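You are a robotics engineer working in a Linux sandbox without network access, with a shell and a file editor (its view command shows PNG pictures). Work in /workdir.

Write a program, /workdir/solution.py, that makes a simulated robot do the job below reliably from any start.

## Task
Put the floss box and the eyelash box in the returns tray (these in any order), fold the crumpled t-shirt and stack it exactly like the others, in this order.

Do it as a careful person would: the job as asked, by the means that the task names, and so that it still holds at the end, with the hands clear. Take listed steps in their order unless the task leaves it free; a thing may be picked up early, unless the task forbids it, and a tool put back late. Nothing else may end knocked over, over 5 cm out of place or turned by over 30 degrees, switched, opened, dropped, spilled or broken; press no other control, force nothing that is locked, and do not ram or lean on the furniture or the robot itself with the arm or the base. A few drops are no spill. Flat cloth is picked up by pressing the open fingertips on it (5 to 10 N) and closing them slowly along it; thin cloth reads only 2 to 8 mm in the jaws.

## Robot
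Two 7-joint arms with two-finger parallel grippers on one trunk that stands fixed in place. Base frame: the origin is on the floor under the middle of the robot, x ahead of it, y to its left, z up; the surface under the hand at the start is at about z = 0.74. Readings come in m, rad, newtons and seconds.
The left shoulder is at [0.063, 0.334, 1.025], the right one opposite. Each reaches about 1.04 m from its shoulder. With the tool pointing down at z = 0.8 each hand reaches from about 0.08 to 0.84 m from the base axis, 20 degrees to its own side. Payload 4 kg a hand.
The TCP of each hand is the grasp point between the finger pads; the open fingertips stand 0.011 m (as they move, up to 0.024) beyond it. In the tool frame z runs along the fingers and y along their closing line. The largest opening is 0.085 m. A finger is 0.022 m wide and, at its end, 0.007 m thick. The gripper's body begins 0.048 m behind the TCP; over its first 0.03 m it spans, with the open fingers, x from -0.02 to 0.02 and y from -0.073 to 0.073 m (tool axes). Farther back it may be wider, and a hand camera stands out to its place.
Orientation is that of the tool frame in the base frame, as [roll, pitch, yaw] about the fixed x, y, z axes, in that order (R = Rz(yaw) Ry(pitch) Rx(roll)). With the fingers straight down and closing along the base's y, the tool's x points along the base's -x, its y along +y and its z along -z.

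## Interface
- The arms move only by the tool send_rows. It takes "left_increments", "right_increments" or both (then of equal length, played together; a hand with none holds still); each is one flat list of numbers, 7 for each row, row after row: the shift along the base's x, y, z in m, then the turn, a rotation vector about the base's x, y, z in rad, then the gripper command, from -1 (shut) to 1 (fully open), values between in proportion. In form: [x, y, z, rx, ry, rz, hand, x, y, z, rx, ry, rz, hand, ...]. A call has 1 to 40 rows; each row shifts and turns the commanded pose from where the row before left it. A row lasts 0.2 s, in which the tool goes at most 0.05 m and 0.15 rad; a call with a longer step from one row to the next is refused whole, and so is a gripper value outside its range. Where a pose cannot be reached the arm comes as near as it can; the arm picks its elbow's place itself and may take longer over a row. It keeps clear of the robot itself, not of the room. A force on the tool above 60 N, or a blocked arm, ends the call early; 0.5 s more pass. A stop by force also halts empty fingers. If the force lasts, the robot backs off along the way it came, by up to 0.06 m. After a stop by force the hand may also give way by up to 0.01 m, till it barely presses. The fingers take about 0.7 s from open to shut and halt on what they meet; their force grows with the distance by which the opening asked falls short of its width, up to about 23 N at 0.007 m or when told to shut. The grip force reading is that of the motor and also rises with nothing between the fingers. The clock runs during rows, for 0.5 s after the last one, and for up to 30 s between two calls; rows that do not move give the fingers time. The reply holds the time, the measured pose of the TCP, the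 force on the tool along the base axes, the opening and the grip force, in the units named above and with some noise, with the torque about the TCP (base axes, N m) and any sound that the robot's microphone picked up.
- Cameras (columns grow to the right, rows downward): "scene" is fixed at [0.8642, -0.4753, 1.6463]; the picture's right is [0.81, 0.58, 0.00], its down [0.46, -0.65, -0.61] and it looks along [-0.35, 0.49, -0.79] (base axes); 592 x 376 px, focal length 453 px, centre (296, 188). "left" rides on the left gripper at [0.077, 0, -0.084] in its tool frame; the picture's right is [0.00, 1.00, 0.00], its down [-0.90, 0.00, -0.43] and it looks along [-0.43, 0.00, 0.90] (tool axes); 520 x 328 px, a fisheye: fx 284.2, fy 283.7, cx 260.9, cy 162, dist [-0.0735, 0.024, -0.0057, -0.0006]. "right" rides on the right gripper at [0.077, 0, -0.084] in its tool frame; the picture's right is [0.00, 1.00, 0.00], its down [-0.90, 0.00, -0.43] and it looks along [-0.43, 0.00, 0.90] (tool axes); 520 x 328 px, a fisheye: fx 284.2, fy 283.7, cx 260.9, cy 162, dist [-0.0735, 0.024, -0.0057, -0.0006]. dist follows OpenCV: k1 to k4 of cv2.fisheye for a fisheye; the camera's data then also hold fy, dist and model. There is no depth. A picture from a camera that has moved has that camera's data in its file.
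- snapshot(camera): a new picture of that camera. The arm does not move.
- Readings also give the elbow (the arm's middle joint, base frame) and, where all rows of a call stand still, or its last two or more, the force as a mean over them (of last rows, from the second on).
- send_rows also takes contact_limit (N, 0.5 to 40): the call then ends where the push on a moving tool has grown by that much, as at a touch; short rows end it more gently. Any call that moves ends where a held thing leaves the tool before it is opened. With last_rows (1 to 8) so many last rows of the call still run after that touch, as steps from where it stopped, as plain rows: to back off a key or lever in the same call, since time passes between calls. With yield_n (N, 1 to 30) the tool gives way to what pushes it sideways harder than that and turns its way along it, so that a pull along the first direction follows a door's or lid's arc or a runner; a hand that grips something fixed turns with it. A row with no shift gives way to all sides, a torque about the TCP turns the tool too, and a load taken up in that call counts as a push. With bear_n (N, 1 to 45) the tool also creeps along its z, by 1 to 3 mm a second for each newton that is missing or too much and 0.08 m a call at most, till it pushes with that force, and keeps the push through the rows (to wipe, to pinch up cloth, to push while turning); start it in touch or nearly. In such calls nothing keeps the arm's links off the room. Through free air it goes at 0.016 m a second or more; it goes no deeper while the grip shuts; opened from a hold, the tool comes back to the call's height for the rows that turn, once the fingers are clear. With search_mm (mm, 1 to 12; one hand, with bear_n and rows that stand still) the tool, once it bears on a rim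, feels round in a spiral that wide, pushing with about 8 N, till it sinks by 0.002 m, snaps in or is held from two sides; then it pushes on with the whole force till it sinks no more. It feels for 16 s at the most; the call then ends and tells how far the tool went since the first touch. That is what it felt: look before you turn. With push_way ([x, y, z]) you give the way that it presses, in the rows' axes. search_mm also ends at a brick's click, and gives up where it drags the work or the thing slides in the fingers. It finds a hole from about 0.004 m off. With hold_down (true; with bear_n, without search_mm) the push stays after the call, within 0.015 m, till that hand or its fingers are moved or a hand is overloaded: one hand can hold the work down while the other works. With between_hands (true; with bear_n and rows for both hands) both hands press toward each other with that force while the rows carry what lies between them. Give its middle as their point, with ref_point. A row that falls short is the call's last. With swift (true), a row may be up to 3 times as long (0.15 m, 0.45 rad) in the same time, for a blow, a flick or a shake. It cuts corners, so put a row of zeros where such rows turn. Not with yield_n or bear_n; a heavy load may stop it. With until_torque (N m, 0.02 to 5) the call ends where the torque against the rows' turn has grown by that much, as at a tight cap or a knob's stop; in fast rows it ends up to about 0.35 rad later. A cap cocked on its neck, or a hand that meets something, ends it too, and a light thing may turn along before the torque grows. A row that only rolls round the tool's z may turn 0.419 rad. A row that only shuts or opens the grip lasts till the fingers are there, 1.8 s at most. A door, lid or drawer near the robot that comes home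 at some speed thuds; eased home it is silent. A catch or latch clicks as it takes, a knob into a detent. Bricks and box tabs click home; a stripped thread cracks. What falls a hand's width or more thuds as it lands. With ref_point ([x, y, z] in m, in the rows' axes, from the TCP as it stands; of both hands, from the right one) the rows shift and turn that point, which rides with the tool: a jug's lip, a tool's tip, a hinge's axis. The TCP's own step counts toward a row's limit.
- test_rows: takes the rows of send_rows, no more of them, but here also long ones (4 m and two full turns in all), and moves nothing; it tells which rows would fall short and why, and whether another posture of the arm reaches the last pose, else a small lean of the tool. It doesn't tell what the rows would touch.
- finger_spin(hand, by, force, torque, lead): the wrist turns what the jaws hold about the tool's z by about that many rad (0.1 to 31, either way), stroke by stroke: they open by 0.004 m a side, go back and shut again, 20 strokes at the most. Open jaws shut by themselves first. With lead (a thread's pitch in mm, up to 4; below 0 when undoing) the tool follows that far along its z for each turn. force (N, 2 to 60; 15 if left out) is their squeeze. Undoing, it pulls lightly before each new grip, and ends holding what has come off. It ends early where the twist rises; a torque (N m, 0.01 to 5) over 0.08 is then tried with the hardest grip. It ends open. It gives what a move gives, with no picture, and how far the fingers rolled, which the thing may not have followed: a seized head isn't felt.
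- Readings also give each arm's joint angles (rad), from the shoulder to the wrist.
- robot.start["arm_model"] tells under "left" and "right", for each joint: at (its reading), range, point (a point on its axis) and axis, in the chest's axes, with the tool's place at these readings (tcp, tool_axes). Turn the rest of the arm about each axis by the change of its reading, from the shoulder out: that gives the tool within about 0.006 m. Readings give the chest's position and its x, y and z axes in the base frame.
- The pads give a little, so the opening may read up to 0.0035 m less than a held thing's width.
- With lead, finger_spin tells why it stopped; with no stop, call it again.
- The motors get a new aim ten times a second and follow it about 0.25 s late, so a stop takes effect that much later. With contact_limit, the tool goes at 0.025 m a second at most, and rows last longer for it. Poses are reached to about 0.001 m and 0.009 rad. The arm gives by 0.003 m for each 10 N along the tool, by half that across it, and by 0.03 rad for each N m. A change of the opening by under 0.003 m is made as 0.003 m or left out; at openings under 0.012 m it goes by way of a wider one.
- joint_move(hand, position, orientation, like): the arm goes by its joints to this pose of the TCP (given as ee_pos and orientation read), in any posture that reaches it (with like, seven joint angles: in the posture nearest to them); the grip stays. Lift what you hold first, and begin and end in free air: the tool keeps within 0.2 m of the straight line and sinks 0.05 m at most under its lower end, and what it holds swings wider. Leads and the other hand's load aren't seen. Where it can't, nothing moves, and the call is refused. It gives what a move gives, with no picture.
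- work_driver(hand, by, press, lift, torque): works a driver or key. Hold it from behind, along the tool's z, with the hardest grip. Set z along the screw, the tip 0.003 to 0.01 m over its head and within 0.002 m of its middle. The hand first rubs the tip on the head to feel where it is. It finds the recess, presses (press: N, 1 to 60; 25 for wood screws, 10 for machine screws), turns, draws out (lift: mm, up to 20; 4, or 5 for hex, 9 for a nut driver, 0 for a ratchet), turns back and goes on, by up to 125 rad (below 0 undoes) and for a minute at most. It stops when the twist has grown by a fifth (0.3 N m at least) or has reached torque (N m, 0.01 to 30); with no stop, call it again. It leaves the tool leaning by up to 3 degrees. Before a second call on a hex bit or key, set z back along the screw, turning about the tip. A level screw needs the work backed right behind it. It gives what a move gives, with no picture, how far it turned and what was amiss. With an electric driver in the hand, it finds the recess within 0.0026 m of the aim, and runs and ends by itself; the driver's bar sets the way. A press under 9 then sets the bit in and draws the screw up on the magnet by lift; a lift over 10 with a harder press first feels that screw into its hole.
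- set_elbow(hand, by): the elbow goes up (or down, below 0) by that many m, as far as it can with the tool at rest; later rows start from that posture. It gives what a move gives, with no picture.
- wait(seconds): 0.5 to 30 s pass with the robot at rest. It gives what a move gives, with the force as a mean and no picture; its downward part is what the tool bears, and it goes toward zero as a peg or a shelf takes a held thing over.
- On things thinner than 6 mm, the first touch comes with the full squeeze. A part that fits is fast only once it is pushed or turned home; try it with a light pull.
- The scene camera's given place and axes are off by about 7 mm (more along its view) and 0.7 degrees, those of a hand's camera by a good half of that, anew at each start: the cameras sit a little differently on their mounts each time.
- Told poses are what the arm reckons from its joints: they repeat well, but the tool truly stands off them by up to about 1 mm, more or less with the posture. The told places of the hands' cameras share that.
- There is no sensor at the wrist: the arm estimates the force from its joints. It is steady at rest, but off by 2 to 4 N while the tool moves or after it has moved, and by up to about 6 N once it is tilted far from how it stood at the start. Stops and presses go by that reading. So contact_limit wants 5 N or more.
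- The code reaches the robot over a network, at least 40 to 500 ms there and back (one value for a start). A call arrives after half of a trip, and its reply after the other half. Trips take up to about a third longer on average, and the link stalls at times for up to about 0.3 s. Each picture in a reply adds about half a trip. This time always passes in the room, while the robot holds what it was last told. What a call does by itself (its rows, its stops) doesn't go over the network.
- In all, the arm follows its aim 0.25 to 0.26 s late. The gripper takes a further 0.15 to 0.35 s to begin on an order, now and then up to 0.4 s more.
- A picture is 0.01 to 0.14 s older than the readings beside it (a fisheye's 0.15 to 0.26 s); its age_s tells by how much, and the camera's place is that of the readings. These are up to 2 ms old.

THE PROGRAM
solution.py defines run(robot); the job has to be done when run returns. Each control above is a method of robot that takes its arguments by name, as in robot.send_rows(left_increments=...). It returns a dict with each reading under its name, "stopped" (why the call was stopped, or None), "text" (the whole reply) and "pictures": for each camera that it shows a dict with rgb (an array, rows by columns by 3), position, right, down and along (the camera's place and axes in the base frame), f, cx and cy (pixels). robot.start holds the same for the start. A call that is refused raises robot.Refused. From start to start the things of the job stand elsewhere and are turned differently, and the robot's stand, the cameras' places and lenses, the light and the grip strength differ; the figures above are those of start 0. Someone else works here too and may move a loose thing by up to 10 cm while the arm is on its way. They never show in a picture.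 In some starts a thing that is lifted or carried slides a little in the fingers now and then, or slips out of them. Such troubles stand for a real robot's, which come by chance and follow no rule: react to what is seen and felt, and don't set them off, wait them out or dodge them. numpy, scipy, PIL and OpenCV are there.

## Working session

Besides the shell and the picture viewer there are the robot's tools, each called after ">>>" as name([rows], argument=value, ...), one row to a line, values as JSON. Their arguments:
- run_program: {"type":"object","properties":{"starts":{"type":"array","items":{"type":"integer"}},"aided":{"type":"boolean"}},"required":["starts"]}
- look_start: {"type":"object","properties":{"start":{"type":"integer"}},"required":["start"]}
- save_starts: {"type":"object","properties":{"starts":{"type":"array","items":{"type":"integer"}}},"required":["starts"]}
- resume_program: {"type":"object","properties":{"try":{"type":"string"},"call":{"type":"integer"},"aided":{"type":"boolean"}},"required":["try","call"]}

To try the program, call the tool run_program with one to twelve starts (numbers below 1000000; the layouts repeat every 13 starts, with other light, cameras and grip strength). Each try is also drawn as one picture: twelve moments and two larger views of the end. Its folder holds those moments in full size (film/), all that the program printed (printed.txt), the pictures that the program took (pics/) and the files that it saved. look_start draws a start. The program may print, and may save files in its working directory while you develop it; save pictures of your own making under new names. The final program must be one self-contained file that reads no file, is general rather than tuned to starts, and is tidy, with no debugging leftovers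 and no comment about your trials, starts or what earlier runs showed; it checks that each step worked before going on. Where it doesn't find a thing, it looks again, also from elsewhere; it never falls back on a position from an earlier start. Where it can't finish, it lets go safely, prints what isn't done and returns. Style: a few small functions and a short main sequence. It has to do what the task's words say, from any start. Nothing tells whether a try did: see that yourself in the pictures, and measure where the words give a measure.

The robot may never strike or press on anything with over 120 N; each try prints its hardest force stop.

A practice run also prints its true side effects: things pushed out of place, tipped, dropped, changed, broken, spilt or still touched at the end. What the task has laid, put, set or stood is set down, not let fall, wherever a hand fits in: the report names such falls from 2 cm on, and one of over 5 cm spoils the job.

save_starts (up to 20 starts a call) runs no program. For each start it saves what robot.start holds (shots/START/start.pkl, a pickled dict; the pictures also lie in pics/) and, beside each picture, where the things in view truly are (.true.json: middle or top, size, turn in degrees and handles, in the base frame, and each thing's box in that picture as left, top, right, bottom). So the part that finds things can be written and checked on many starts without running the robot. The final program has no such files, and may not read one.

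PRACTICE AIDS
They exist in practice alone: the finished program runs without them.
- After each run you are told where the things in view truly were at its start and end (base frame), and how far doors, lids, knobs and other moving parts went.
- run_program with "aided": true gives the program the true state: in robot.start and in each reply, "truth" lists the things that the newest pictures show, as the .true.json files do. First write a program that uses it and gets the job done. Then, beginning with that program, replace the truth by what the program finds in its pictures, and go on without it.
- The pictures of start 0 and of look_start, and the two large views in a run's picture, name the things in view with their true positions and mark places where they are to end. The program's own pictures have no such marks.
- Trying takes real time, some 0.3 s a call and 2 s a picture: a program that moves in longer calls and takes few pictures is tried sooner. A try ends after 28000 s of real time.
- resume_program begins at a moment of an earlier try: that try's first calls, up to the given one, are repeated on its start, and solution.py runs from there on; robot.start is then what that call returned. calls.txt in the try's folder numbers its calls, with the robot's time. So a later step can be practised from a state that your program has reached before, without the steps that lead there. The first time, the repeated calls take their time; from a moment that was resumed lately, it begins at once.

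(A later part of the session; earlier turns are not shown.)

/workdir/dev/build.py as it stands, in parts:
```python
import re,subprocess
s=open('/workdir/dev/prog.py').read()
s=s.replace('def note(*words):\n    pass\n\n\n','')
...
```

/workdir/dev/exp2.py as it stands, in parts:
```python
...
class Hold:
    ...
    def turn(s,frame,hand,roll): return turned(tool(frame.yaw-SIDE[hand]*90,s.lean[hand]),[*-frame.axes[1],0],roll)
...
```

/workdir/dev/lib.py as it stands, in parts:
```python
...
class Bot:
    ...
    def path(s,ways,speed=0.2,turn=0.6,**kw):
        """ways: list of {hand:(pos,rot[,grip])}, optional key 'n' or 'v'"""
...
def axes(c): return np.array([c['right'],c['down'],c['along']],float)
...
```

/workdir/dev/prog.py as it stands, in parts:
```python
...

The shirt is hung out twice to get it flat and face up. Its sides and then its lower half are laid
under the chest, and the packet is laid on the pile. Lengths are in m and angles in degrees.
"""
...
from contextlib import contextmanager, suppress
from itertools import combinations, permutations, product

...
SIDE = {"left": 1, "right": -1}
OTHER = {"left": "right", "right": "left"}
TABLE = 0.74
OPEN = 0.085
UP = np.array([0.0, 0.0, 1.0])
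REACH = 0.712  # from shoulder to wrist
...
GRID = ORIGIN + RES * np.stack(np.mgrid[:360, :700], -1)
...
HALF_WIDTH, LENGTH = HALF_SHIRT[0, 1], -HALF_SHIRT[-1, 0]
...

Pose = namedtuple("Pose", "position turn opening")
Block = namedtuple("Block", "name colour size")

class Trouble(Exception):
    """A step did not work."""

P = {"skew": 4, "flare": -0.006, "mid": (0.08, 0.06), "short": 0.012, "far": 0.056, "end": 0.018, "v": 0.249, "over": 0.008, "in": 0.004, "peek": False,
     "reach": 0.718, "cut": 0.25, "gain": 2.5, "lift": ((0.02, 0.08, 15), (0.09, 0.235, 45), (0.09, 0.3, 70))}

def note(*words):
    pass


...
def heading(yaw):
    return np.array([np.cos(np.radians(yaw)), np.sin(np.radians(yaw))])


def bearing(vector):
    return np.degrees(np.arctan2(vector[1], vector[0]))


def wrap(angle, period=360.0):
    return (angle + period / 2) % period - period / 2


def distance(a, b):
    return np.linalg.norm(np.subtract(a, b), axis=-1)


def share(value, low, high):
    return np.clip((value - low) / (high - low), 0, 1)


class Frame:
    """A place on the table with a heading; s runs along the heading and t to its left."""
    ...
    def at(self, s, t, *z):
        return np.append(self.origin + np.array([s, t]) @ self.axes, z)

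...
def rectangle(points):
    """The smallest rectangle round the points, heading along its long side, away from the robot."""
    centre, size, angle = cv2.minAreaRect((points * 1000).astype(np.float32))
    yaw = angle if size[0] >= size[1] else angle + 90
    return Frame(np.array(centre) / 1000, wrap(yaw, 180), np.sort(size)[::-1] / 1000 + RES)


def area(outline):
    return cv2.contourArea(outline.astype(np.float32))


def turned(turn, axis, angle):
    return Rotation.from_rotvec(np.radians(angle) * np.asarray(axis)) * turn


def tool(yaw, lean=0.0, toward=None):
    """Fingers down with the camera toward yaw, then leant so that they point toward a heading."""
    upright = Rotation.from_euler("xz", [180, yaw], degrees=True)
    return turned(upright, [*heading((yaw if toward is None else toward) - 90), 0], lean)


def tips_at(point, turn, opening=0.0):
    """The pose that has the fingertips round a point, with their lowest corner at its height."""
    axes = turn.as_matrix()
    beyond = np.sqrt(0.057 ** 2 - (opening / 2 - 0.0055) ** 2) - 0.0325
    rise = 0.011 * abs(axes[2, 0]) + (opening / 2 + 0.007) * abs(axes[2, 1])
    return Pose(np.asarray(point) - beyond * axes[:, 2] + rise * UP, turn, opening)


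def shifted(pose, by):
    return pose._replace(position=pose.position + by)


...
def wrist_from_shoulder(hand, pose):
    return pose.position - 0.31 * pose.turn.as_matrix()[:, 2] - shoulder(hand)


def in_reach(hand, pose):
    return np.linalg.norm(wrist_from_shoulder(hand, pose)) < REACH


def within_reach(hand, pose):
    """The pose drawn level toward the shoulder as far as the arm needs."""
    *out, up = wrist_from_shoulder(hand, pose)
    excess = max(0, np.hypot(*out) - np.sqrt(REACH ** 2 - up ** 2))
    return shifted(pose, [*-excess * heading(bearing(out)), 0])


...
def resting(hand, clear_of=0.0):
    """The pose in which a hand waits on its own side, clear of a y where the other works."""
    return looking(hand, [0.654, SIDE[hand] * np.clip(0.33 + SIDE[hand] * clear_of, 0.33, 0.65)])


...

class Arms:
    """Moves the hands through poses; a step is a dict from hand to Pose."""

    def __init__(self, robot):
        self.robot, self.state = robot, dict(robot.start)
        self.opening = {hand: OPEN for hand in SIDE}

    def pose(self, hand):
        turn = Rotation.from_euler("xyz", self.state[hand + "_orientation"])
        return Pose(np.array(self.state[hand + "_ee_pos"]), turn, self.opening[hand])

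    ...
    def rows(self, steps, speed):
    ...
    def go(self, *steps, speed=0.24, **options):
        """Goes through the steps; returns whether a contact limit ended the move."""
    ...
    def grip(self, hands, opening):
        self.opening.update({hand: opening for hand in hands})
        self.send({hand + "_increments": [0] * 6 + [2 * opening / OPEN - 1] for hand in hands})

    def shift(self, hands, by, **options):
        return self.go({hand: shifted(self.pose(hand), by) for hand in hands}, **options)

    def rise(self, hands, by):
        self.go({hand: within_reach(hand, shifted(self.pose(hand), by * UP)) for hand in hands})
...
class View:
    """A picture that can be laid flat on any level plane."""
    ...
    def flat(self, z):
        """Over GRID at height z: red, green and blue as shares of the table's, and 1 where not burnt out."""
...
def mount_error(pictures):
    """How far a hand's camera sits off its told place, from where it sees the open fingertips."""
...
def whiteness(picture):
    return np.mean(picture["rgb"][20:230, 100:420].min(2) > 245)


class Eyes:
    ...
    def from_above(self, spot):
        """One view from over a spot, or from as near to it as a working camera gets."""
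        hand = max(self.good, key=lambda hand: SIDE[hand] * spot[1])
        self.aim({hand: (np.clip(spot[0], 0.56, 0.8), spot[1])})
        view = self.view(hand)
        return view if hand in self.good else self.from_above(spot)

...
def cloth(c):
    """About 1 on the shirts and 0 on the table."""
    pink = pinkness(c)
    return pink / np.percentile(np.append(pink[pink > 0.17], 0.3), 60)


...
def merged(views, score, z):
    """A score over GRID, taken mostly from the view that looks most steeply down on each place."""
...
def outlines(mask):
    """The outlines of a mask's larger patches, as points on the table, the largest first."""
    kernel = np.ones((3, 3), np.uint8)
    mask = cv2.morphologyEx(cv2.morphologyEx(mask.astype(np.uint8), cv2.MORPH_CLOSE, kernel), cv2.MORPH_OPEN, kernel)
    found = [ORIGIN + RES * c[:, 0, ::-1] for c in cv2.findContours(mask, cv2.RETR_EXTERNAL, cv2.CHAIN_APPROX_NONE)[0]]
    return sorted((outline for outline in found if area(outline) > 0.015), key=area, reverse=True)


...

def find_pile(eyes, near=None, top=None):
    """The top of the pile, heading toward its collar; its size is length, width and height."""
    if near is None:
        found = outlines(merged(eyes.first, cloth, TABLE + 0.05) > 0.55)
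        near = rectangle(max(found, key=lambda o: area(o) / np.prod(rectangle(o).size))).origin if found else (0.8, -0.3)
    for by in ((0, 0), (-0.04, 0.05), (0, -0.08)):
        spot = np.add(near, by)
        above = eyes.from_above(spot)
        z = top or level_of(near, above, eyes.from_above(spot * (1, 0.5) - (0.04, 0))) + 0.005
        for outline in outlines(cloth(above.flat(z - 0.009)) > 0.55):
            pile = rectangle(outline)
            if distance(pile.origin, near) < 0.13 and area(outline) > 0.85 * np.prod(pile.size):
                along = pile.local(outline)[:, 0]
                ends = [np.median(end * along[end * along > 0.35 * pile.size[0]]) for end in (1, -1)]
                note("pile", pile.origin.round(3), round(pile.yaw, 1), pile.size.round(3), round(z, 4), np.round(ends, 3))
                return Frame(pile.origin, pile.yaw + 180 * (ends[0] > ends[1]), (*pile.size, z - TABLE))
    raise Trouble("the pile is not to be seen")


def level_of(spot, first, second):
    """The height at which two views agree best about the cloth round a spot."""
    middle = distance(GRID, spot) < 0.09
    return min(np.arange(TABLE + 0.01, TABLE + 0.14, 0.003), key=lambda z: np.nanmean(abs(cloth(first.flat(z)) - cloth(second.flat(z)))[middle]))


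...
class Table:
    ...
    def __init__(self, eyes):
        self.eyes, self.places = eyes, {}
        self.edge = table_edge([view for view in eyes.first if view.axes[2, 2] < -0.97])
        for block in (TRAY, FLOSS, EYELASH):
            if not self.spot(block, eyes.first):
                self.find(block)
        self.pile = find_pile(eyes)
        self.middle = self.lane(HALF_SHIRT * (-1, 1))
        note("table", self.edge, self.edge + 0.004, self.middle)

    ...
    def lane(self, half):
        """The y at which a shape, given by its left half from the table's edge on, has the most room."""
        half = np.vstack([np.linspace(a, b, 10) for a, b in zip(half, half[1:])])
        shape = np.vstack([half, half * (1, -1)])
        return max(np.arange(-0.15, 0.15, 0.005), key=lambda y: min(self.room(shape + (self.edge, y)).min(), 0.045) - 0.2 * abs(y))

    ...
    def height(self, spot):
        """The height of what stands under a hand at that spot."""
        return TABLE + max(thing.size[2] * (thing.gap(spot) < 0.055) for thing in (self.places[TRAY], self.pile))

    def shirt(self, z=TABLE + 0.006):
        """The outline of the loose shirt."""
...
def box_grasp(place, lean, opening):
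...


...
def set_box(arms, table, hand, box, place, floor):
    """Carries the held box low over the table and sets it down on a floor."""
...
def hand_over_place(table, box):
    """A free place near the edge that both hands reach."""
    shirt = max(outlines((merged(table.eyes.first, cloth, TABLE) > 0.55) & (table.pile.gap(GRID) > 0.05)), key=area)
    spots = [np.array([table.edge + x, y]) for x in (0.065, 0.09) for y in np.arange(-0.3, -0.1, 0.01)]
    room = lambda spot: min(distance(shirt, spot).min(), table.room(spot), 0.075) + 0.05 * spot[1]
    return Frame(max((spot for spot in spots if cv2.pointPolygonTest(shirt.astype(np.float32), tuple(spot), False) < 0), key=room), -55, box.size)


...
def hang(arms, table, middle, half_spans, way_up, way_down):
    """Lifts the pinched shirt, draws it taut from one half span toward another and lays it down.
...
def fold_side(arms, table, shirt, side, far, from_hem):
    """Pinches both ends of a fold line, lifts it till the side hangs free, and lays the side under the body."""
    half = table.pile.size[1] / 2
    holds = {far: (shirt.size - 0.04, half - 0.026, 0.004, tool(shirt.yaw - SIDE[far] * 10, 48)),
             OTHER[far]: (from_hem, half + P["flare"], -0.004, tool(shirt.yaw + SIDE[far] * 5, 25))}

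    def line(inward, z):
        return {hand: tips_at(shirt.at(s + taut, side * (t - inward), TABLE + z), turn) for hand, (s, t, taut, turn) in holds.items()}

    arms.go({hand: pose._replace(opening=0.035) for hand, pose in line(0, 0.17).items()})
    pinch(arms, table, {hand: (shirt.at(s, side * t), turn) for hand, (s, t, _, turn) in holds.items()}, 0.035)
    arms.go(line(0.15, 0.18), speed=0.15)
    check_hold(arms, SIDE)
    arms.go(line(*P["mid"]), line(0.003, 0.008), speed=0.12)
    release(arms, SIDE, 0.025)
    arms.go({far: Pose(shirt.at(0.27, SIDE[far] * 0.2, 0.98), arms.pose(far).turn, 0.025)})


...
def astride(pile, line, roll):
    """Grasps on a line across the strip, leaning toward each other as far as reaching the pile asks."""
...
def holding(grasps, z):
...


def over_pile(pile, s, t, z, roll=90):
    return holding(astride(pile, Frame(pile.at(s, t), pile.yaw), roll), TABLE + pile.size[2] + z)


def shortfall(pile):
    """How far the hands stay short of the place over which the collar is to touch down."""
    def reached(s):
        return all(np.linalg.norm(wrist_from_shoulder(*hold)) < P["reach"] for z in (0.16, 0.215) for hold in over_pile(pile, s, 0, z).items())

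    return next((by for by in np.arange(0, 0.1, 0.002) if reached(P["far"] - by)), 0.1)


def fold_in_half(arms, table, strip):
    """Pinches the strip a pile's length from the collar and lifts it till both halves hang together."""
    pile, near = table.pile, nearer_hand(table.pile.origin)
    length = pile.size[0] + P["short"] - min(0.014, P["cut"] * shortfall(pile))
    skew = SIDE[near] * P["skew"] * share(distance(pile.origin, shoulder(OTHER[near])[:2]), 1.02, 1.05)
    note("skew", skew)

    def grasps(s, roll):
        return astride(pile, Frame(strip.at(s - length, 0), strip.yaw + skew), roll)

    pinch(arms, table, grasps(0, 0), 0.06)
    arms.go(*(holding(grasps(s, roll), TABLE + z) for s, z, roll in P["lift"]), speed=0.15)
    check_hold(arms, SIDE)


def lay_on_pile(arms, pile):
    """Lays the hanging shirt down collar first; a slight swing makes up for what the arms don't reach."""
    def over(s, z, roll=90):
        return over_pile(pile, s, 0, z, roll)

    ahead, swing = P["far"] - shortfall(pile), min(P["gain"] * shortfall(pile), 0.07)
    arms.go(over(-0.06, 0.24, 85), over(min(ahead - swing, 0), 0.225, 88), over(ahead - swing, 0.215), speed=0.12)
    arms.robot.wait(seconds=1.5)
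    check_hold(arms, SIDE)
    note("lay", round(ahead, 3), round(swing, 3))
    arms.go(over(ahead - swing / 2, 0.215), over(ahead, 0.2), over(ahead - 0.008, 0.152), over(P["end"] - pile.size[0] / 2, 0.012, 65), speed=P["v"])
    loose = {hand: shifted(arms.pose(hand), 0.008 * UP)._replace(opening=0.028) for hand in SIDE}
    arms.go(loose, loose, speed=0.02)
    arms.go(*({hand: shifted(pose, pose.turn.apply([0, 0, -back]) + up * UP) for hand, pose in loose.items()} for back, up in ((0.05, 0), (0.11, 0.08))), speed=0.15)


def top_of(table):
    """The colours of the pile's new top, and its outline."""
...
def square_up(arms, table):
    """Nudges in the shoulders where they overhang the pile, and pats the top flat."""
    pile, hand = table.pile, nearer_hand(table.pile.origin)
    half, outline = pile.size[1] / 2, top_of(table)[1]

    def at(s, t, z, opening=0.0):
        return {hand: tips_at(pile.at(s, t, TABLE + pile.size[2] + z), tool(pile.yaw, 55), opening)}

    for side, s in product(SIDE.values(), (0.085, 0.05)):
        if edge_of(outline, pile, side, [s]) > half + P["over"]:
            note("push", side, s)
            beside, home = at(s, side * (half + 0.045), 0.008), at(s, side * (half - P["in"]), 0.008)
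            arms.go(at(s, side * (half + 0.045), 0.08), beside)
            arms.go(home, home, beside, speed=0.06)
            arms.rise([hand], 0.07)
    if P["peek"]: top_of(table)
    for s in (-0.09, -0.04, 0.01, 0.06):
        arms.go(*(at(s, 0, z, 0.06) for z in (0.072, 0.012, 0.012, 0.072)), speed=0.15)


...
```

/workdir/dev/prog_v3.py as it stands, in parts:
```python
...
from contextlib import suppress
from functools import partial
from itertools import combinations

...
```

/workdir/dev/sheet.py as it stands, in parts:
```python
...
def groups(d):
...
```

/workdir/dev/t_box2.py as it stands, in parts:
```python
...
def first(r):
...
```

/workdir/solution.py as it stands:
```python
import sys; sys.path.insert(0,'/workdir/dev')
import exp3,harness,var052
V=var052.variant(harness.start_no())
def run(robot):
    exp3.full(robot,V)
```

View /workdir/tmp/z.png

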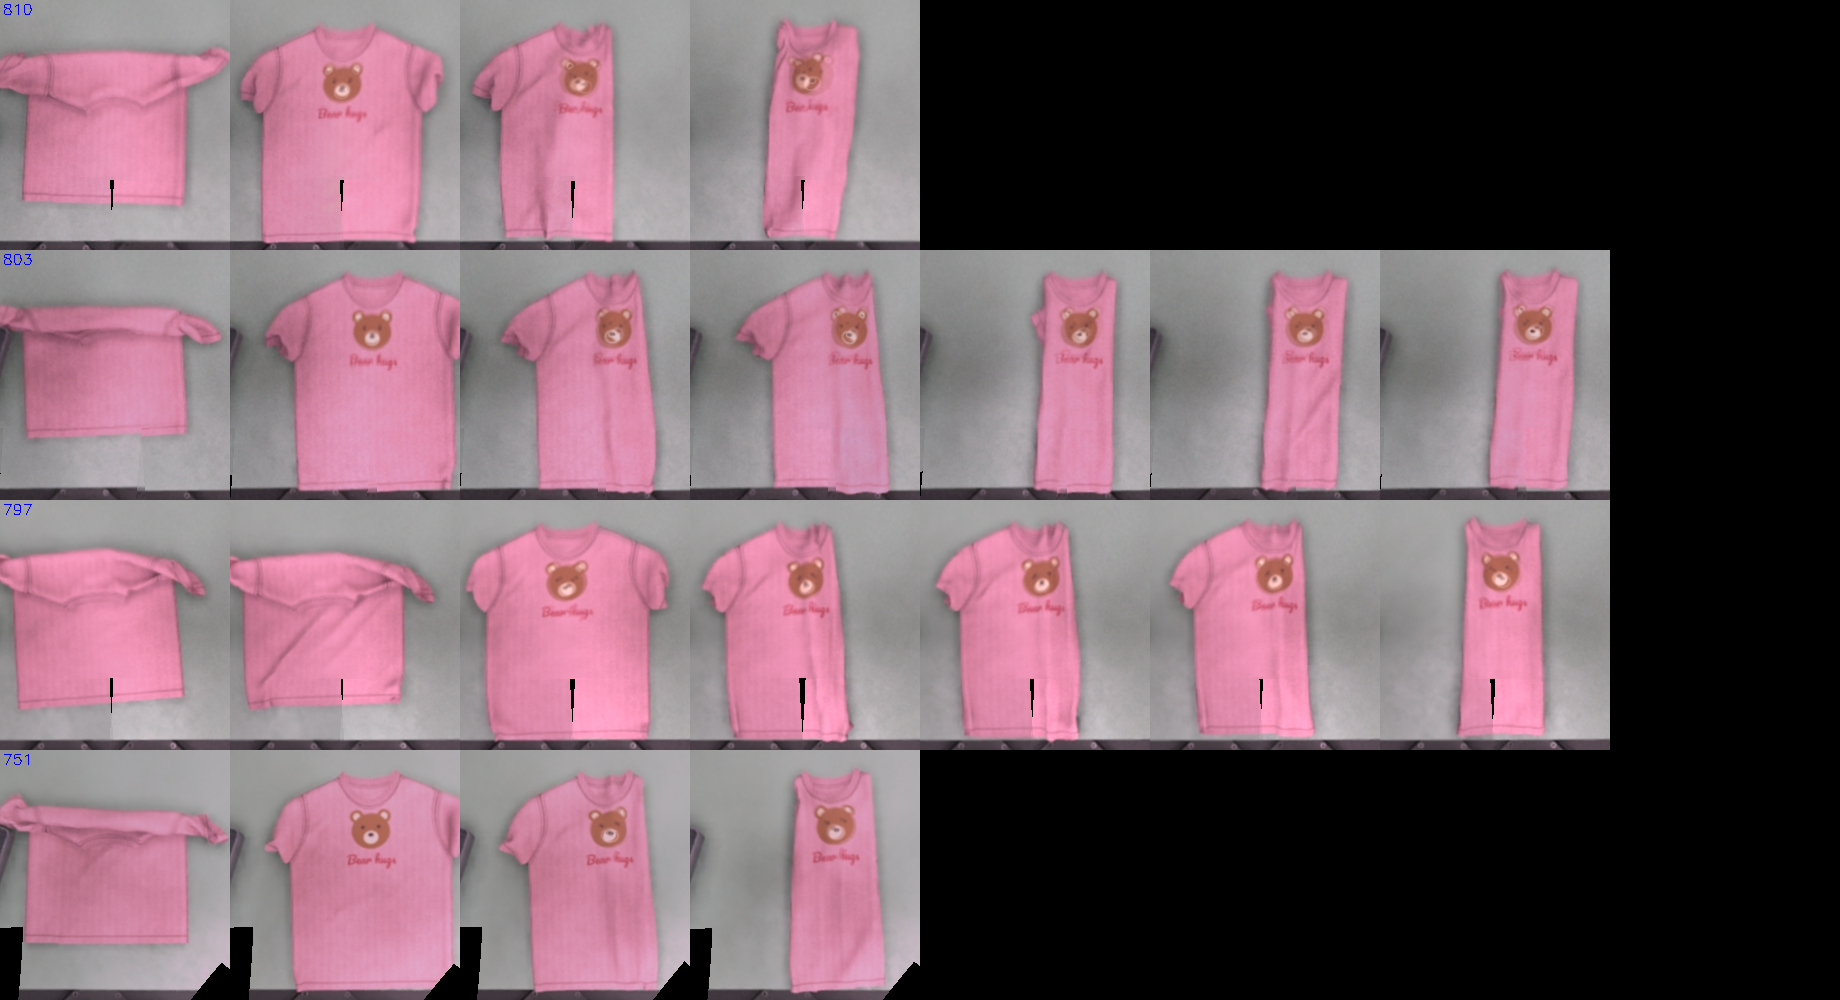

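```bash
cd /workdir; cp dev/prog.py dev/prog_v9.py; cat dev/build.py; grep -n 'P\[' dev/prog.py; python3 - <<'E'
s=open('dev/prog.py').read()
import re
def rep(a,b):
    global s
    assert s.count(a)==1,(s.count(a),a)
    s=s.replace(a,b)
i=s.index('P = {"skew"'); j=s.index('def note(')
s=s[:i]+s[j:]
rep('half + P["flare"]','half - 0.003')
rep('line(*P["mid"])','line(0.08, 0.06)')
rep('''    def reached(s):
        return all(np.linalg.norm(wrist_from_shoulder(*hold)) < P["reach"] for z in (0.16, 0.215) for hold in over_pile(pile, s, 0, z).items())

    return next((by for by in np.arange(0, 0.1, 0.002) if reached(P["far"] - by)), 0.1)
''','''    def reached(s):
        holds = [hold for z in (0.16, 0.215) for hold in over_pile(pile, s, z).items()]
        return all(np.linalg.norm(wrist_from_shoulder(*hold)) < REACH + 0.006 for hold in holds)

    return next((by for by in np.arange(0, 0.1, 0.002) if reached(TOUCH_DOWN - by)), 0.1)
''')
rep('''def over_pile(pile, s, t, z, roll=90):
    return holding(astride(pile, Frame(pile.at(s, t), pile.yaw), roll), TABLE + pile.size[2] + z)''','''def over_pile(pile, s, z, roll=90):
    return holding(astride(pile, Frame(pile.at(s, 0), pile.yaw), roll), TABLE + pile.size[2] + z)''')
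rep('pile.size[0] + P["short"] - min(0.014, P["cut"] * shortfall(pile))','pile.size[0] + 0.012 - min(0.014, shortfall(pile) / 4)')
rep('SIDE[near] * P["skew"] * share','SIDE[near] * 2.5 * share')
rep('''    arms.go(*(holding(grasps(s, roll), TABLE + z) for s, z, roll in P["lift"]), speed=0.15)''','''    way_up = ((0.02, 0.08, 15), (0.09, 0.235, 45), (0.09, 0.3, 70))
    arms.go(*(holding(grasps(s, roll), TABLE + z) for s, z, roll in way_up), speed=0.15)''')
rep('''    def over(s, z, roll=90):
        return over_pile(pile, s, 0, z, roll)

    ahead, swing = P["far"] - shortfall(pile), min(P["gain"] * shortfall(pile), 0.07)''','''    over = partial(over_pile, pile)
    ahead, swing = TOUCH_DOWN - shortfall(pile), min(2.5 * shortfall(pile), 0.07)''')
rep('''    arms.go(over(ahead - swing / 2, 0.215), over(ahead, 0.2), over(ahead - 0.008, 0.152), over(P["end"] - pile.size[0] / 2, 0.012, 65), speed=P["v"])''','''    arms.go(over(ahead - swing / 2, 0.215), over(ahead, 0.2), over(ahead - 0.008, 0.152),
            over(0.018 - pile.size[0] / 2, 0.012, 65), speed=0.249)''')
rep('''    arms.go(*({hand: shifted(pose, pose.turn.apply([0, 0, -back]) + up * UP) for hand, pose in loose.items()} for back, up in ((0.05, 0), (0.11, 0.08))), speed=0.15)''','''    way_out = [{hand: shifted(pose, pose.turn.apply([0, 0, -back]) + up * UP) for hand, pose in loose.items()}
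               for back, up in ((0.05, 0), (0.11, 0.08))]
    arms.go(*way_out, speed=0.15)''')
rep('half + P["over"]','half + 0.008')
rep('(half - P["in"])','(half - 0.004)')
rep('    if P["peek"]: top_of(table)\n','')
rep('''    for side, s in product(SIDE.values(), (0.085, 0.05)):''','''    arms.go({OTHER[hand]: resting(OTHER[hand])})
    for side, s in product(SIDE.values(), (0.085, 0.05)):''')
rep('from itertools import','from functools import partial\nfrom itertools import')
rep('''
Pose = namedtuple(''','''TOUCH_DOWN = 0.056  # how far beyond the pile's middle the hands are as the hanging collar meets it

Pose = namedtuple(''')
rep('''    """Pinches the strip a pile's length from the collar and lifts it till both halves hang together."""''','''    """Pinches the strip a pile's length from the collar and lifts it till both halves hang together.

    For a pile at the end of the far arm's reach the crease is made a little shorter and askew.
    """''')
rep('''The shirt is hung out twice to get it flat and face up. Its sides and then its lower half are laid
under the chest, and the packet is laid on the pile. Lengths are in m and angles in degrees.''','''The shirt is hung out twice to get it flat and face up, and its sides are laid under it. The strip is
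lifted at its middle and laid on the pile with the chest on top. Lengths are in m, angles in degrees.''')
open('dev/prog.py','w').write(s)
E
grep -n 'P\[' dev/prog.py; python3 dev/build.py; python3 -m pyflakes solution.py 2>&1 | head; awk 'length>125{print FILENAME": "FNR": "length}' solution.py; wc solution.py; python3 dev/mock.py 034_start9 | tail; tail -5 tmp/log.txt | cut -c1-200
```

```text
import re,subprocess
s=open('/workdir/dev/prog.py').read()
s=s.replace('def note(*words):\n    pass\n\n\n','')
s='\n'.join(l for l in s.split('\n') if not re.match(r'\s*(if [^:]*: )?note\(',l))
assert 'note(' not in s
open('/workdir/solution.py','w').write(s); compile(s,'solution.py','exec'); print(len(s.split('\n')),'lines; longest',max(map(len,s.split('\n'))))
771:             OTHER[far]: (from_hem, half + P["flare"], -0.004, tool(shirt.yaw + SIDE[far] * 5, 25))}
780:    arms.go(line(*P["mid"]), line(0.003, 0.008), speed=0.12)
851:        return all(np.linalg.norm(wrist_from_shoulder(*hold)) < P["reach"] for z in (0.16, 0.215) for hold in over_pile(pile, s, 0, z).items())
853:    return next((by for by in np.arange(0, 0.1, 0.002) if reached(P["far"] - by)), 0.1)
859:    length = pile.size[0] + P["short"] - min(0.014, P["cut"] * shortfall(pile))
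860:    skew = SIDE[near] * P["skew"] * share(distance(pile.origin, shoulder(OTHER[near])[:2]), 1.02, 1.05)
867:    arms.go(*(holding(grasps(s, roll), TABLE + z) for s, z, roll in P["lift"]), speed=0.15)
876:    ahead, swing = P["far"] - shortfall(pile), min(P["gain"] * shortfall(pile), 0.07)
881:    arms.go(over(ahead - swing / 2, 0.215), over(ahead, 0.2), over(ahead - 0.008, 0.152), over(P["end"] - pile.size[0] / 2, 0.012, 65), speed=P["v"])
906:        if edge_of(outline, pile, side, [s]) > half + P["over"]:
908:            beside, home = at(s, side * (half + 0.045), 0.008), at(s, side * (half - P["in"]), 0.008)
912:    if P["peek"]: top_of(table)
931 lines; longest 146
python3.13: No module named pyflakes
solution.py: 22: 128
solution.py: 177: 136
solution.py: 288: 126
solution.py: 448: 145
solution.py: 488: 138
solution.py: 499: 131
solution.py: 529: 127
solution.py: 532: 129
solution.py: 539: 129
solution.py: 574: 146
solution.py: 588: 133
solution.py: 603: 128
solution.py: 751: 134
solution.py: 810: 134
  930  5233 42709 solution.py
[86 0s] hold {'left': (0.003, [0, 0, 0], 0), 'right': (0.003, [0, 0, 0], 0)}
[88 0s] hold {'left': (0.003, [0, 0, 0], 0), 'right': (0.003, [0, 0, 0], 0)}
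[88 0s] lay 0.042 0.035
[100 0s] print 0.04318441
[100 0s] end real 7 None
```

```bash
cd /workdir; awk 'length>120{print FNR": "$0}' solution.py; python3 - <<'E'
import ast,collections
t=ast.parse(open('/workdir/solution.py').read())
used=collections.Counter(n.id for n in ast.walk(t) if isinstance(n,ast.Name) and isinstance(n.ctx,ast.Load))
attrs=collections.Counter(n.attr for n in ast.walk(t) if isinstance(n,ast.Attribute) and isinstance(n.ctx,ast.Load))
for n in ast.walk(t):
    if isinstance(n,(ast.FunctionDef,ast.ClassDef)) and not used[n.name] and not attrs[n.name] and n.name not in('run','__init__'): print('unused def',n.name)
    if isinstance(n,(ast.Import,ast.ImportFrom)):
        for a in n.names:
            if not used[a.asname or a.name]: print('unused import',a.name)
    if isinstance(n,ast.Attribute) and isinstance(n.ctx,ast.Store) and not attrs[n.attr]: print('unused attr',n.attr)
for f in ast.walk(t):
    if isinstance(f,ast.FunctionDef):
        st={n.id for n in ast.walk(f) if isinstance(n,ast.Name) and isinstance(n.ctx,ast.Store)}|{a.arg for a in f.args.args}
        ld={n.id for n in ast.walk(f) if isinstance(n,ast.Name) and isinstance(n.ctx,ast.Load)}
        if st-ld-{'_','self'}: print(f.name,st-ld-{'_','self'})
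for n in t.body:
    if isinstance(n,ast.Assign):
        for x in ast.walk(n.targets[0]):
            if isinstance(x,ast.Name) and not used[x.id]: print('unused const',x.id)
E
```

```text
22: FINGERS = [*product((-0.011, 0.011), (-0.037, 0.037), [0.02]), *product((-0.02, 0.02), np.linspace(-0.065, 0.065, 5), [-0.035])]
177:             count = 1 + int(max(max(np.linalg.norm(shifts[hand]) / (0.2 * speed), np.linalg.norm(turns[hand]) / 0.145) for hand in now))
180:                     rows[hand].append([*shifts[hand] / count, *turns[hand] / count, np.clip(2 * opening / OPEN - 1, -1, 1)])
288:     error = np.array([right_in - left_in + 1, 50 - left_top - right_top, 64 - left_in - right_in]) * [0.00027, 0.0003, 0.0005]
431:         near = rectangle(max(found, key=lambda o: area(o) / np.prod(rectangle(o).size))).origin if found else (0.8, -0.3)
448:     return min(np.arange(TABLE + 0.01, TABLE + 0.14, 0.003), key=lambda z: np.nanmean(abs(cloth(first.flat(z)) - cloth(second.flat(z)))[middle]))
488:         round_it = [self.places[block].origin + by for by in ((-0.06, 0), (-0.1, 0.12), (-0.1, -0.12), (0.08, 0)) if block in self.places]
499:         return max(np.arange(-0.15, 0.15, 0.005), key=lambda y: min(self.room(shape + (self.edge, y)).min(), 0.045) - 0.2 * abs(y))
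529:     hand, lean = ("left", 20) if in_reach("left", shifted(box_grasp(table.places[box], 20, OPEN), 0.08 * UP)) else ("right", 0)
532:         above, hover = ({hand: within_reach(hand, shifted(box_grasp(place, lean, OPEN), z * UP)), **aside} for z in (0.18, 0.08))
539:     off = max((0, -0.008, 0.008), key=lambda t: min(0.003, *table.room([now.at(0, t + side * 0.055) for side in SIDE.values()])))
557:     down = tips_at([*place.origin, floor + 0.003], tool(place.yaw, lean), box.size[1])._replace(opening=arms.opening[hand])
574:     return Frame(max((spot for spot in spots if cv2.pointPolygonTest(shirt.astype(np.float32), tuple(spot), False) < 0), key=room), -55, box.size)
588:                 set_box(arms, table, hand, box, Frame(tray.at(along, 0), wrap(tray.yaw + yaw + 5, 180) - 5, box.size), TABLE + 0.004)
603:             down[hand] = tips_at([*spot + inward * heading(bearing(table.shirt_centre - spot)), z - inward / 10], turn, opening)
631:         return {hand: tips_at([*spot, max(z, table.height(spot) + 0.006)], tool(0, lean)) for hand, spot in spots.items()}
673:     hang(arms, table, table.lane(np.array([(0, HALF_WIDTH), (0.25, HALF_WIDTH)])), (min(distance(*tips) / 2, 0.17), 0.22),
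705:     grasps = {hand: (hem.at(s + 0.011, t - SIDE[hand] * 0.01), tool(hem.yaw, 25)) for hand, (s, t) in zip(SIDE, corners)}
751:         return {hand: tips_at(shirt.at(s + taut, side * (t - inward), TABLE + z), turn) for hand, (s, t, taut, turn) in holds.items()}
810:     holds = {near: (0.04, np.clip(72 - far_lean, 25, 50)), OTHER[near]: (0.045 + 0.013 * share(np.hypot(*out), 1.05, 1.08), far_lean)}
811:     return {hand: (line.at(0, SIDE[hand] * t), turned(tool(line.yaw - SIDE[hand] * 90, lean), [*-line.axes[1], 0], roll))
unused def shift
```

```bash
cd /workdir; cp dev/prog.py dev/prog_v10.py; cp tmp/log.txt tmp/log_before.txt; python3 - <<'E'
s=open('dev/prog.py').read()
def rep(a,b):
    global s
    assert s.count(a)==1,(s.count(a),a)
    s=s.replace(a,b)
rep('''FINGERS = [*product((-0.011, 0.011), (-0.037, 0.037), [0.02]), *product(''','''FINGERS = [*product((-0.011, 0.011), (-0.037, 0.037), [0.02]),
           *product(''')
rep('''            count = 1 + int(max(max(np.linalg.norm(shifts[hand]) / (0.2 * speed), np.linalg.norm(turns[hand]) / 0.145) for hand in now))
''','''            longest, widest = (max(map(np.linalg.norm, moves.values())) for moves in (shifts, turns))
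            count = 1 + int(max(longest / (0.2 * speed), widest / 0.145))
''')
rep('''                    rows[hand].append([*shifts[hand] / count, *turns[hand] / count, np.clip(2 * opening / OPEN - 1, -1, 1)])
''','''                    rows[hand].append([*shifts[hand] / count, *turns[hand] / count, grip_command(opening)])
''')
rep('''[0] * 6 + [2 * opening / OPEN - 1]''','''[0] * 6 + [grip_command(opening)]''')
rep('''class Arms:''','''def grip_command(opening):
    return np.clip(2 * opening / OPEN - 1, -1, 1)


class Arms:''')
rep('''    def shift(self, hands, by, **options):
        return self.go({hand: shifted(self.pose(hand), by) for hand in hands}, **options)

''','')
rep('''    error = np.array([right_in - left_in + 1, 50 - left_top - right_top, 64 - left_in - right_in]) * [0.00027, 0.0003, 0.0005]
''','''    pixels = np.array([right_in - left_in + 1, 50 - left_top - right_top, 64 - left_in - right_in])
    error = pixels * [0.00027, 0.0003, 0.0005]
''')
rep('''        near = rectangle(max(found, key=lambda o: area(o) / np.prod(rectangle(o).size))).origin if found else (0.8, -0.3)
    for by in ((0, 0), (-0.04, 0.05), (0, -0.08)):''','''        near = rectangle(max(found, key=squareness)).origin
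    for by in ((0, 0), (-0.04, 0.05), (0, -0.08)):''')
rep('''        found = outlines(merged(eyes.first, cloth, TABLE + 0.05) > 0.55)
''','''        found = outlines(merged(eyes.first, cloth, TABLE + 0.05) > 0.55)
        found = found or outlines(merged([eyes.from_above((0.78, y)) for y in (0.35, 0, -0.35)], cloth, TABLE + 0.05) > 0.55)
        if not found:
            raise Trouble("the pile is not to be seen")
''')
rep('''        found = outlines(merged(eyes.first, cloth, TABLE + 0.05) > 0.55)
        found = found or outlines(merged([eyes.from_above((0.78, y)) for y in (0.35, 0, -0.35)], cloth, TABLE + 0.05) > 0.55)
        if not found:
            raise Trouble("the pile is not to be seen")
        near = rectangle(max(found, key=squareness)).origin
''','''        near = squarest_cloth(eyes)
''')
rep('''def find_pile(eyes,''','''def squarest_cloth(eyes):
    """The middle of the patch of cloth that is most like a rectangle."""
    views = eyes.first
    for _ in range(3):
        found = outlines(merged(views, cloth, TABLE + 0.05) > 0.55)
        if found and max(map(squareness, found)) > 0.75:
            return rectangle(max(found, key=squareness)).origin
        views = [eyes.from_above((0.78, y)) for y in (0.35, 0, -0.35)]
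    raise Trouble("the pile is not to be seen")


def find_pile(eyes,''')
rep('''and area(outline) > 0.85 * np.prod(pile.size):''','''and squareness(outline) > 0.85:''')
rep('''def turned(turn''','''def squareness(outline):
    return area(outline) / np.prod(rectangle(outline).size)


def turned(turn''')
rep('''    middle = distance(GRID, spot) < 0.09
    return min(np.arange(TABLE + 0.01, TABLE + 0.14, 0.003), key=lambda z: np.nanmean(abs(cloth(first.flat(z)) - cloth(second.flat(z)))[middle]))
''','''    def mismatch(z):
        return np.nanmean(abs(cloth(first.flat(z)) - cloth(second.flat(z)))[distance(GRID, spot) < 0.09])

    return min(np.arange(TABLE + 0.01, TABLE + 0.14, 0.003), key=mismatch)
''')
rep('''        round_it = [self.places[block].origin + by for by in ((-0.06, 0), (-0.1, 0.12), (-0.1, -0.12), (0.08, 0)) if block in self.places]
''','''        steps = ((-0.06, 0), (-0.1, 0.12), (-0.1, -0.12), (0.08, 0))
        round_it = [self.places[block].origin + by for by in steps if block in self.places]
''')
rep('''        return max(np.arange(-0.15, 0.15, 0.005), key=lambda y: min(self.room(shape + (self.edge, y)).min(), 0.045) - 0.2 * abs(y))
''','''        return max(np.arange(-0.15, 0.15, 0.005),
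                   key=lambda y: min(self.room(shape + (self.edge, y)).min(), 0.045) - 0.2 * abs(y))
''')
rep('''    hand, lean = ("left", 20) if in_reach("left", shifted(box_grasp(table.places[box], 20, OPEN), 0.08 * UP)) else ("right", 0)
''','''    left_reaches = in_reach("left", shifted(box_grasp(table.places[box], 20, OPEN), 0.08 * UP))
    hand, lean = ("left", 20) if left_reaches else ("right", 0)
''')
rep('''        above, hover = ({hand: within_reach(hand, shifted(box_grasp(place, lean, OPEN), z * UP)), **aside} for z in (0.18, 0.08))
''','''        grasp = box_grasp(place, lean, OPEN)
        above, hover = ({hand: within_reach(hand, shifted(grasp, z * UP)), **aside} for z in (0.18, 0.08))
''')
rep('''    off = max((0, -0.008, 0.008), key=lambda t: min(0.003, *table.room([now.at(0, t + side * 0.055) for side in SIDE.values()])))
''','''    off = max((0, -0.008, 0.008), key=lambda t: min(0.003, *table.room([now.at(0, t + 0.055), now.at(0, t - 0.055)])))
''')
rep('''    down = tips_at([*place.origin, floor + 0.003], tool(place.yaw, lean), box.size[1])._replace(opening=arms.opening[hand])
''','''    down = tips_at([*place.origin, floor + 0.003], tool(place.yaw, lean), box.size[1])
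    down = down._replace(opening=arms.opening[hand])
''')
rep('''    room = lambda spot: min(distance(shirt, spot).min(), table.room(spot), 0.075) + 0.05 * spot[1]
    return Frame(max((spot for spot in spots if cv2.pointPolygonTest(shirt.astype(np.float32), tuple(spot), False) < 0), key=room), -55, box.size)
''','''
    def room(spot):
        from_shirt = -cv2.pointPolygonTest(shirt.astype(np.float32), tuple(spot), True)
        return min(from_shirt, table.room(spot), 0.075) + 0.05 * spot[1]

    return Frame(max(spots, key=room), -55, box.size)
''')
rep('''                set_box(arms, table, hand, box, Frame(tray.at(along, 0), wrap(tray.yaw + yaw + 5, 180) - 5, box.size), TABLE + 0.004)
''','''                place = Frame(tray.at(along, 0), wrap(tray.yaw + yaw + 5, 180) - 5, box.size)
                set_box(arms, table, hand, box, place, TABLE + 0.004)
''')
rep('''            down[hand] = tips_at([*spot + inward * heading(bearing(table.shirt_centre - spot)), z - inward / 10], turn, opening)
''','''            spot = spot + inward * heading(bearing(table.shirt_centre - spot))
            down[hand] = tips_at([*spot, z - inward / 10], turn, opening)
''')
rep('''        return {hand: tips_at([*spot, max(z, table.height(spot) + 0.006)], tool(0, lean)) for hand, spot in spots.items()}
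''','''        return {hand: tips_at([*spot, max(z, table.height(spot) + 0.006)], tool(0, lean))
                for hand, spot in spots.items()}
''')
rep('''    hang(arms, table, table.lane(np.array([(0, HALF_WIDTH), (0.25, HALF_WIDTH)])), (min(distance(*tips) / 2, 0.17), 0.22),
''','''    middle = table.lane(np.array([(0, HALF_WIDTH), (0.25, HALF_WIDTH)]))
    hang(arms, table, middle, (min(distance(*tips) / 2, 0.17), 0.22),
''')
rep('''    grasps = {hand: (hem.at(s + 0.011, t - SIDE[hand] * 0.01), tool(hem.yaw, 25)) for hand, (s, t) in zip(SIDE, corners)}
''','''    grasps = {hand: (hem.at(s + 0.011, t - SIDE[hand] * 0.01), tool(hem.yaw, 25))
              for hand, (s, t) in zip(SIDE, corners)}
''')
rep('''        return {hand: tips_at(shirt.at(s + taut, side * (t - inward), TABLE + z), turn) for hand, (s, t, taut, turn) in holds.items()}
''','''        return {hand: tips_at(shirt.at(s + taut, side * (t - inward), TABLE + z), turn)
                for hand, (s, t, taut, turn) in holds.items()}
''')
rep('''    holds = {near: (0.04, np.clip(72 - far_lean, 25, 50)), OTHER[near]: (0.045 + 0.013 * share(np.hypot(*out), 1.05, 1.08), far_lean)}
    return {hand: (line.at(0, SIDE[hand] * t), turned(tool(line.yaw - SIDE[hand] * 90, lean), [*-line.axes[1], 0], roll))
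''','''    holds = {near: (0.04, np.clip(72 - far_lean, 25, 50)),
             OTHER[near]: (0.045 + 0.013 * share(np.hypot(*out), 1.05, 1.08), far_lean)}
    axis = [*-line.axes[1], 0]
    return {hand: (line.at(0, SIDE[hand] * t), turned(tool(line.yaw - SIDE[hand] * 90, lean), axis, roll))
''')
rep('''        self.eyes, self.places = eyes, {}
''','''        self.eyes, self.places, self.shirt_centre = eyes, {}, None
''')
open('dev/prog.py','w').write(s)
E
python3 dev/build.py; awk 'length>120{print FNR": "$0}' solution.py; python3 dev/mock.py 034_start9 | tail; diff tmp/log.txt tmp/log_before.txt | cut -c1-200; cat dev/mock.py; cat dev/lib.py | head -30
```

```text
968 lines; longest 119
"""offline smoke test: perfect arms, a flat world painted from a saved picture"""
import sys,glob,os,pickle; sys.path.insert(0,'/workdir/dev')
import numpy as np,cv2,prog,harness
from lib import loadpic
from scipy.spatial.transform import Rotation as Rot
run=sys.argv[1]
pics={h:[loadpic(f) for f in sorted(glob.glob(f'/workdir/runs/{run}/pics/*_{h}.png'))] for h in [*prog.SIDE,'scene']}
class R:
    class Refused(Exception): pass
    def __init__(s):
        s.s={}; s.w={}
        for h,g in prog.SIDE.items(): s.s[h]=(np.array([.5,g*.3,1.]),prog.tool(180)); s.w[h]=.085
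        s.start={**s.rep(),'pictures':{h:pics[h][0] for h in pics}}
    def rep(s):
        r={'stopped':None,'text':'clock','clock':0}
        for h,(p,q) in s.s.items(): r.update({h+'_ee_pos':p.tolist(),h+'_orientation':q.as_euler('xyz').tolist(),h+'_grip_width':max(s.w[h],getattr(s,'fake',0)),h+'_ft_force':[0,0,0],h+'_finger_force':0,h+'_joint angles':[0]*7})
        return r
    def joint_move(s,hand,position,orientation,like): s.s[hand]=(np.array(position),Rot.from_euler('xyz',orientation)); return s.rep()
    def test_rows(s,**k): return s.rep()
    def wait(s,**k): return s.rep()
    def send_rows(s,**k):
        for h in s.s:
            rows=np.reshape(k.get(h+'_increments',[]),(-1,7)); assert len(rows)<=40
            for r in rows:
                assert np.linalg.norm(r[:3])<=.05 and np.linalg.norm(r[3:6])<=.15 and abs(r[6])<=1
                s.s[h]=(s.s[h][0]+r[:3],Rot.from_rotvec(r[3:6])*s.s[h][1]); s.w[h]=(r[6]+1)*.0425
        return s.rep()
    def snapshot(s,camera):
        if camera=='scene': return {**s.rep(),'pictures':{'scene':pics['scene'][0]},'truth':[{'name':'pink t-shirt','corners':np.random.rand(4,3).tolist(),'own_corners':np.random.rand(4,3).tolist(),'neck':[1,2,3],'top_z':1,'lies_open':1}]}
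        return {**s.rep(),'pictures':{camera:min(pics[camera][1:],key=lambda c:np.linalg.norm(c['position']-s.s[camera][0]-[.034,0,.11]))}}
os.chdir('/workdir/tmp'); r=R()
def entry(robot):
    arms=prog.Arms(robot); arms.unfold(); t=prog.Table(prog.Eyes(arms))
    for box in (prog.EYELASH,prog.FLOSS):
        t.find(prog.TRAY); t.find(box); r.fake=box.size[1]-0.0005
        t.spot=lambda *a,**k:True
        hand=prog.pick_box(arms,t,box); prog.set_box(arms,t,hand,box,prog.hand_over_place(t,box),prog.TABLE); del t.spot
    r.fake=0.003
    O=[np.load(f) for f in sorted(glob.glob('/workdir/runs/034_start9/top*.npy'))]
    def shirt(z=0):
        o=O.pop(0); t.shirt_centre=o.mean(0); return o
    t.shirt=shirt
    if len(sys.argv)>2:
        harness.start_no=lambda:int(sys.argv[2]); import exp3; exec(open('/workdir/solution.py').read(),G:={}); harness.go=lambda *a:0; G['run'](robot)
    prog.fold_and_stack(arms,t)
harness.go(r,prog,entry)
import numpy as np, cv2, time, json
from scipy.spatial.transform import Rotation as Rot, Slerp
HANDS=('left','right')
TABLE=0.74
def unit(v):
    v=np.asarray(v,float); return v/np.linalg.norm(v)
def heading(deg): return np.array([np.cos(np.radians(deg)),np.sin(np.radians(deg)),0.])
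def tool(yaw=0.,lean=0.,toward=None):
    """camera side toward yaw; fingers lean by `lean` degrees toward heading `toward`"""
    R=Rot.from_euler('z',yaw,degrees=True)*Rot.from_matrix(np.diag([1.,-1,-1]))
    t=heading(yaw if toward is None else toward)
    return Rot.from_rotvec(np.radians(lean)*np.cross([0,0,-1.],t))*R
def grip_cmd(w): return float(np.clip(w/0.085*2-1,-1,1))
class Bot:
    def __init__(s,robot,grip=None):
        s.robot=robot; s.r=dict(robot.start)
        if "left_ee_pos" not in s.r: s.r=dict(robot.wait(seconds=0.5))
        s.g=grip or {h:(1. if s.r[h+'_grip_width']>0.08 else -1. if s.r[h+'_grip_width']<0.03 else grip_cmd(s.r[h+'_grip_width'])) for h in HANDS}
        s.t0=time.time()
    def pos(s,h): return np.array(s.r[h+'_ee_pos'])
    def rot(s,h): return Rot.from_euler('xyz',s.r[h+'_orientation'])
    def width(s,h): return s.r[h+'_grip_width']
    def force(s,h): return np.array(s.r[h+'_ft_force'])
    def take(s,r):
        s.r={**{k:v for k,v in s.r.items() if k.startswith(('left_','right_'))},**r}
        odd=[l for l in r['text'].split('\n') if not l.startswith(('left_','right_','clock','chest','left joints','right joints'))]
        if r['stopped'] or odd: print('   !',r['stopped'],odd)
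        if 'out of reach' in r['text']: raise RuntimeError('short')
        return r
    def log(s,tag):
```

```bash
cd /workdir; cat > tmp/sq.py <<'E'
import sys,glob; sys.path.insert(0,'/workdir/dev')
from prog import *; from lib import loadpic; from exp import PILE; import sheet
out=[]
for d in sorted(glob.glob('/workdir/runs/04[79]_*')+glob.glob('/workdir/runs/05[02]_*')+glob.glob('/workdir/runs/037_*')):
    k=int(d.split('start')[1]); G=sheet.groups(d)
    P={h:[p for p in G if p['f_'].endswith(h+'.png')][:4] for h in SIDE}
    b={h:max(whiteness(p) for p in P[h][1:]) for h in SIDE}; good=[h for h in SIDE if b[h]<=max(.04,min(b.values()))]
    V=[View(p,mount_error(P[h])) for h in good for p in P[h]]
    f=outlines(merged(V,cloth,TABLE+.05)>.55); o=max(f,key=squareness)
    out.append((round(squareness(o),2),k,k%13,good,round(1000*distance(rectangle(o).origin,PILE[k%13][:2])),[round(squareness(x),2) for x in f]))
for o in sorted(out)[:14]: print(o)
print(len(out),max(o[4] for o in out))
E
timeout 500 python3 tmp/sq.py
```

```text
(np.float64(0.75), 751, 10, ['left'], 53, [np.float64(0.5), np.float64(0.75)])
(np.float64(0.86), 634, 10, ['left', 'right'], 2, [np.float64(0.51), np.float64(0.86)])
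(np.float64(0.87), 405, 2, ['left', 'right'], 4, [np.float64(0.48), np.float64(0.87)])
(np.float64(0.87), 406, 3, ['left', 'right'], 3, [np.float64(0.5), np.float64(0.87)])
(np.float64(0.87), 411, 8, ['left', 'right'], 6, [np.float64(0.5), np.float64(0.87)])
(np.float64(0.87), 494, 0, ['left', 'right'], 7, [np.float64(0.51), np.float64(0.87)])
(np.float64(0.87), 497, 3, ['left', 'right'], 5, [np.float64(0.5), np.float64(0.87)])
(np.float64(0.87), 502, 8, ['left', 'right'], 7, [np.float64(0.49), np.float64(0.87)])
(np.float64(0.87), 580, 8, ['left', 'right'], 5, [np.float64(0.5), np.float64(0.87)])
(np.float64(0.87), 606, 8, ['left', 'right'], 3, [np.float64(0.5), np.float64(0.87)])
(np.float64(0.87), 619, 8, ['left', 'right'], 7, [np.float64(0.5), np.float64(0.87)])
(np.float64(0.87), 632, 8, ['left', 'right'], 7, [np.float64(0.49), np.float64(0.87)])
(np.float64(0.87), 645, 8, ['left', 'right'], 8, [np.float64(0.5), np.float64(0.87)])
(np.float64(0.87), 658, 8, ['left', 'right'], 8, [np.float64(0.5), np.float64(0.87)])
60 53
```

```bash
cd /workdir; sed -i 's/max(map(squareness, found)) > 0.75/max(map(squareness, found)) > 0.62/' dev/prog.py; python3 dev/build.py; cp solution.py dev/sol_053.py; python3 -c "import solution"
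```

```text
968 lines; longest 119
```

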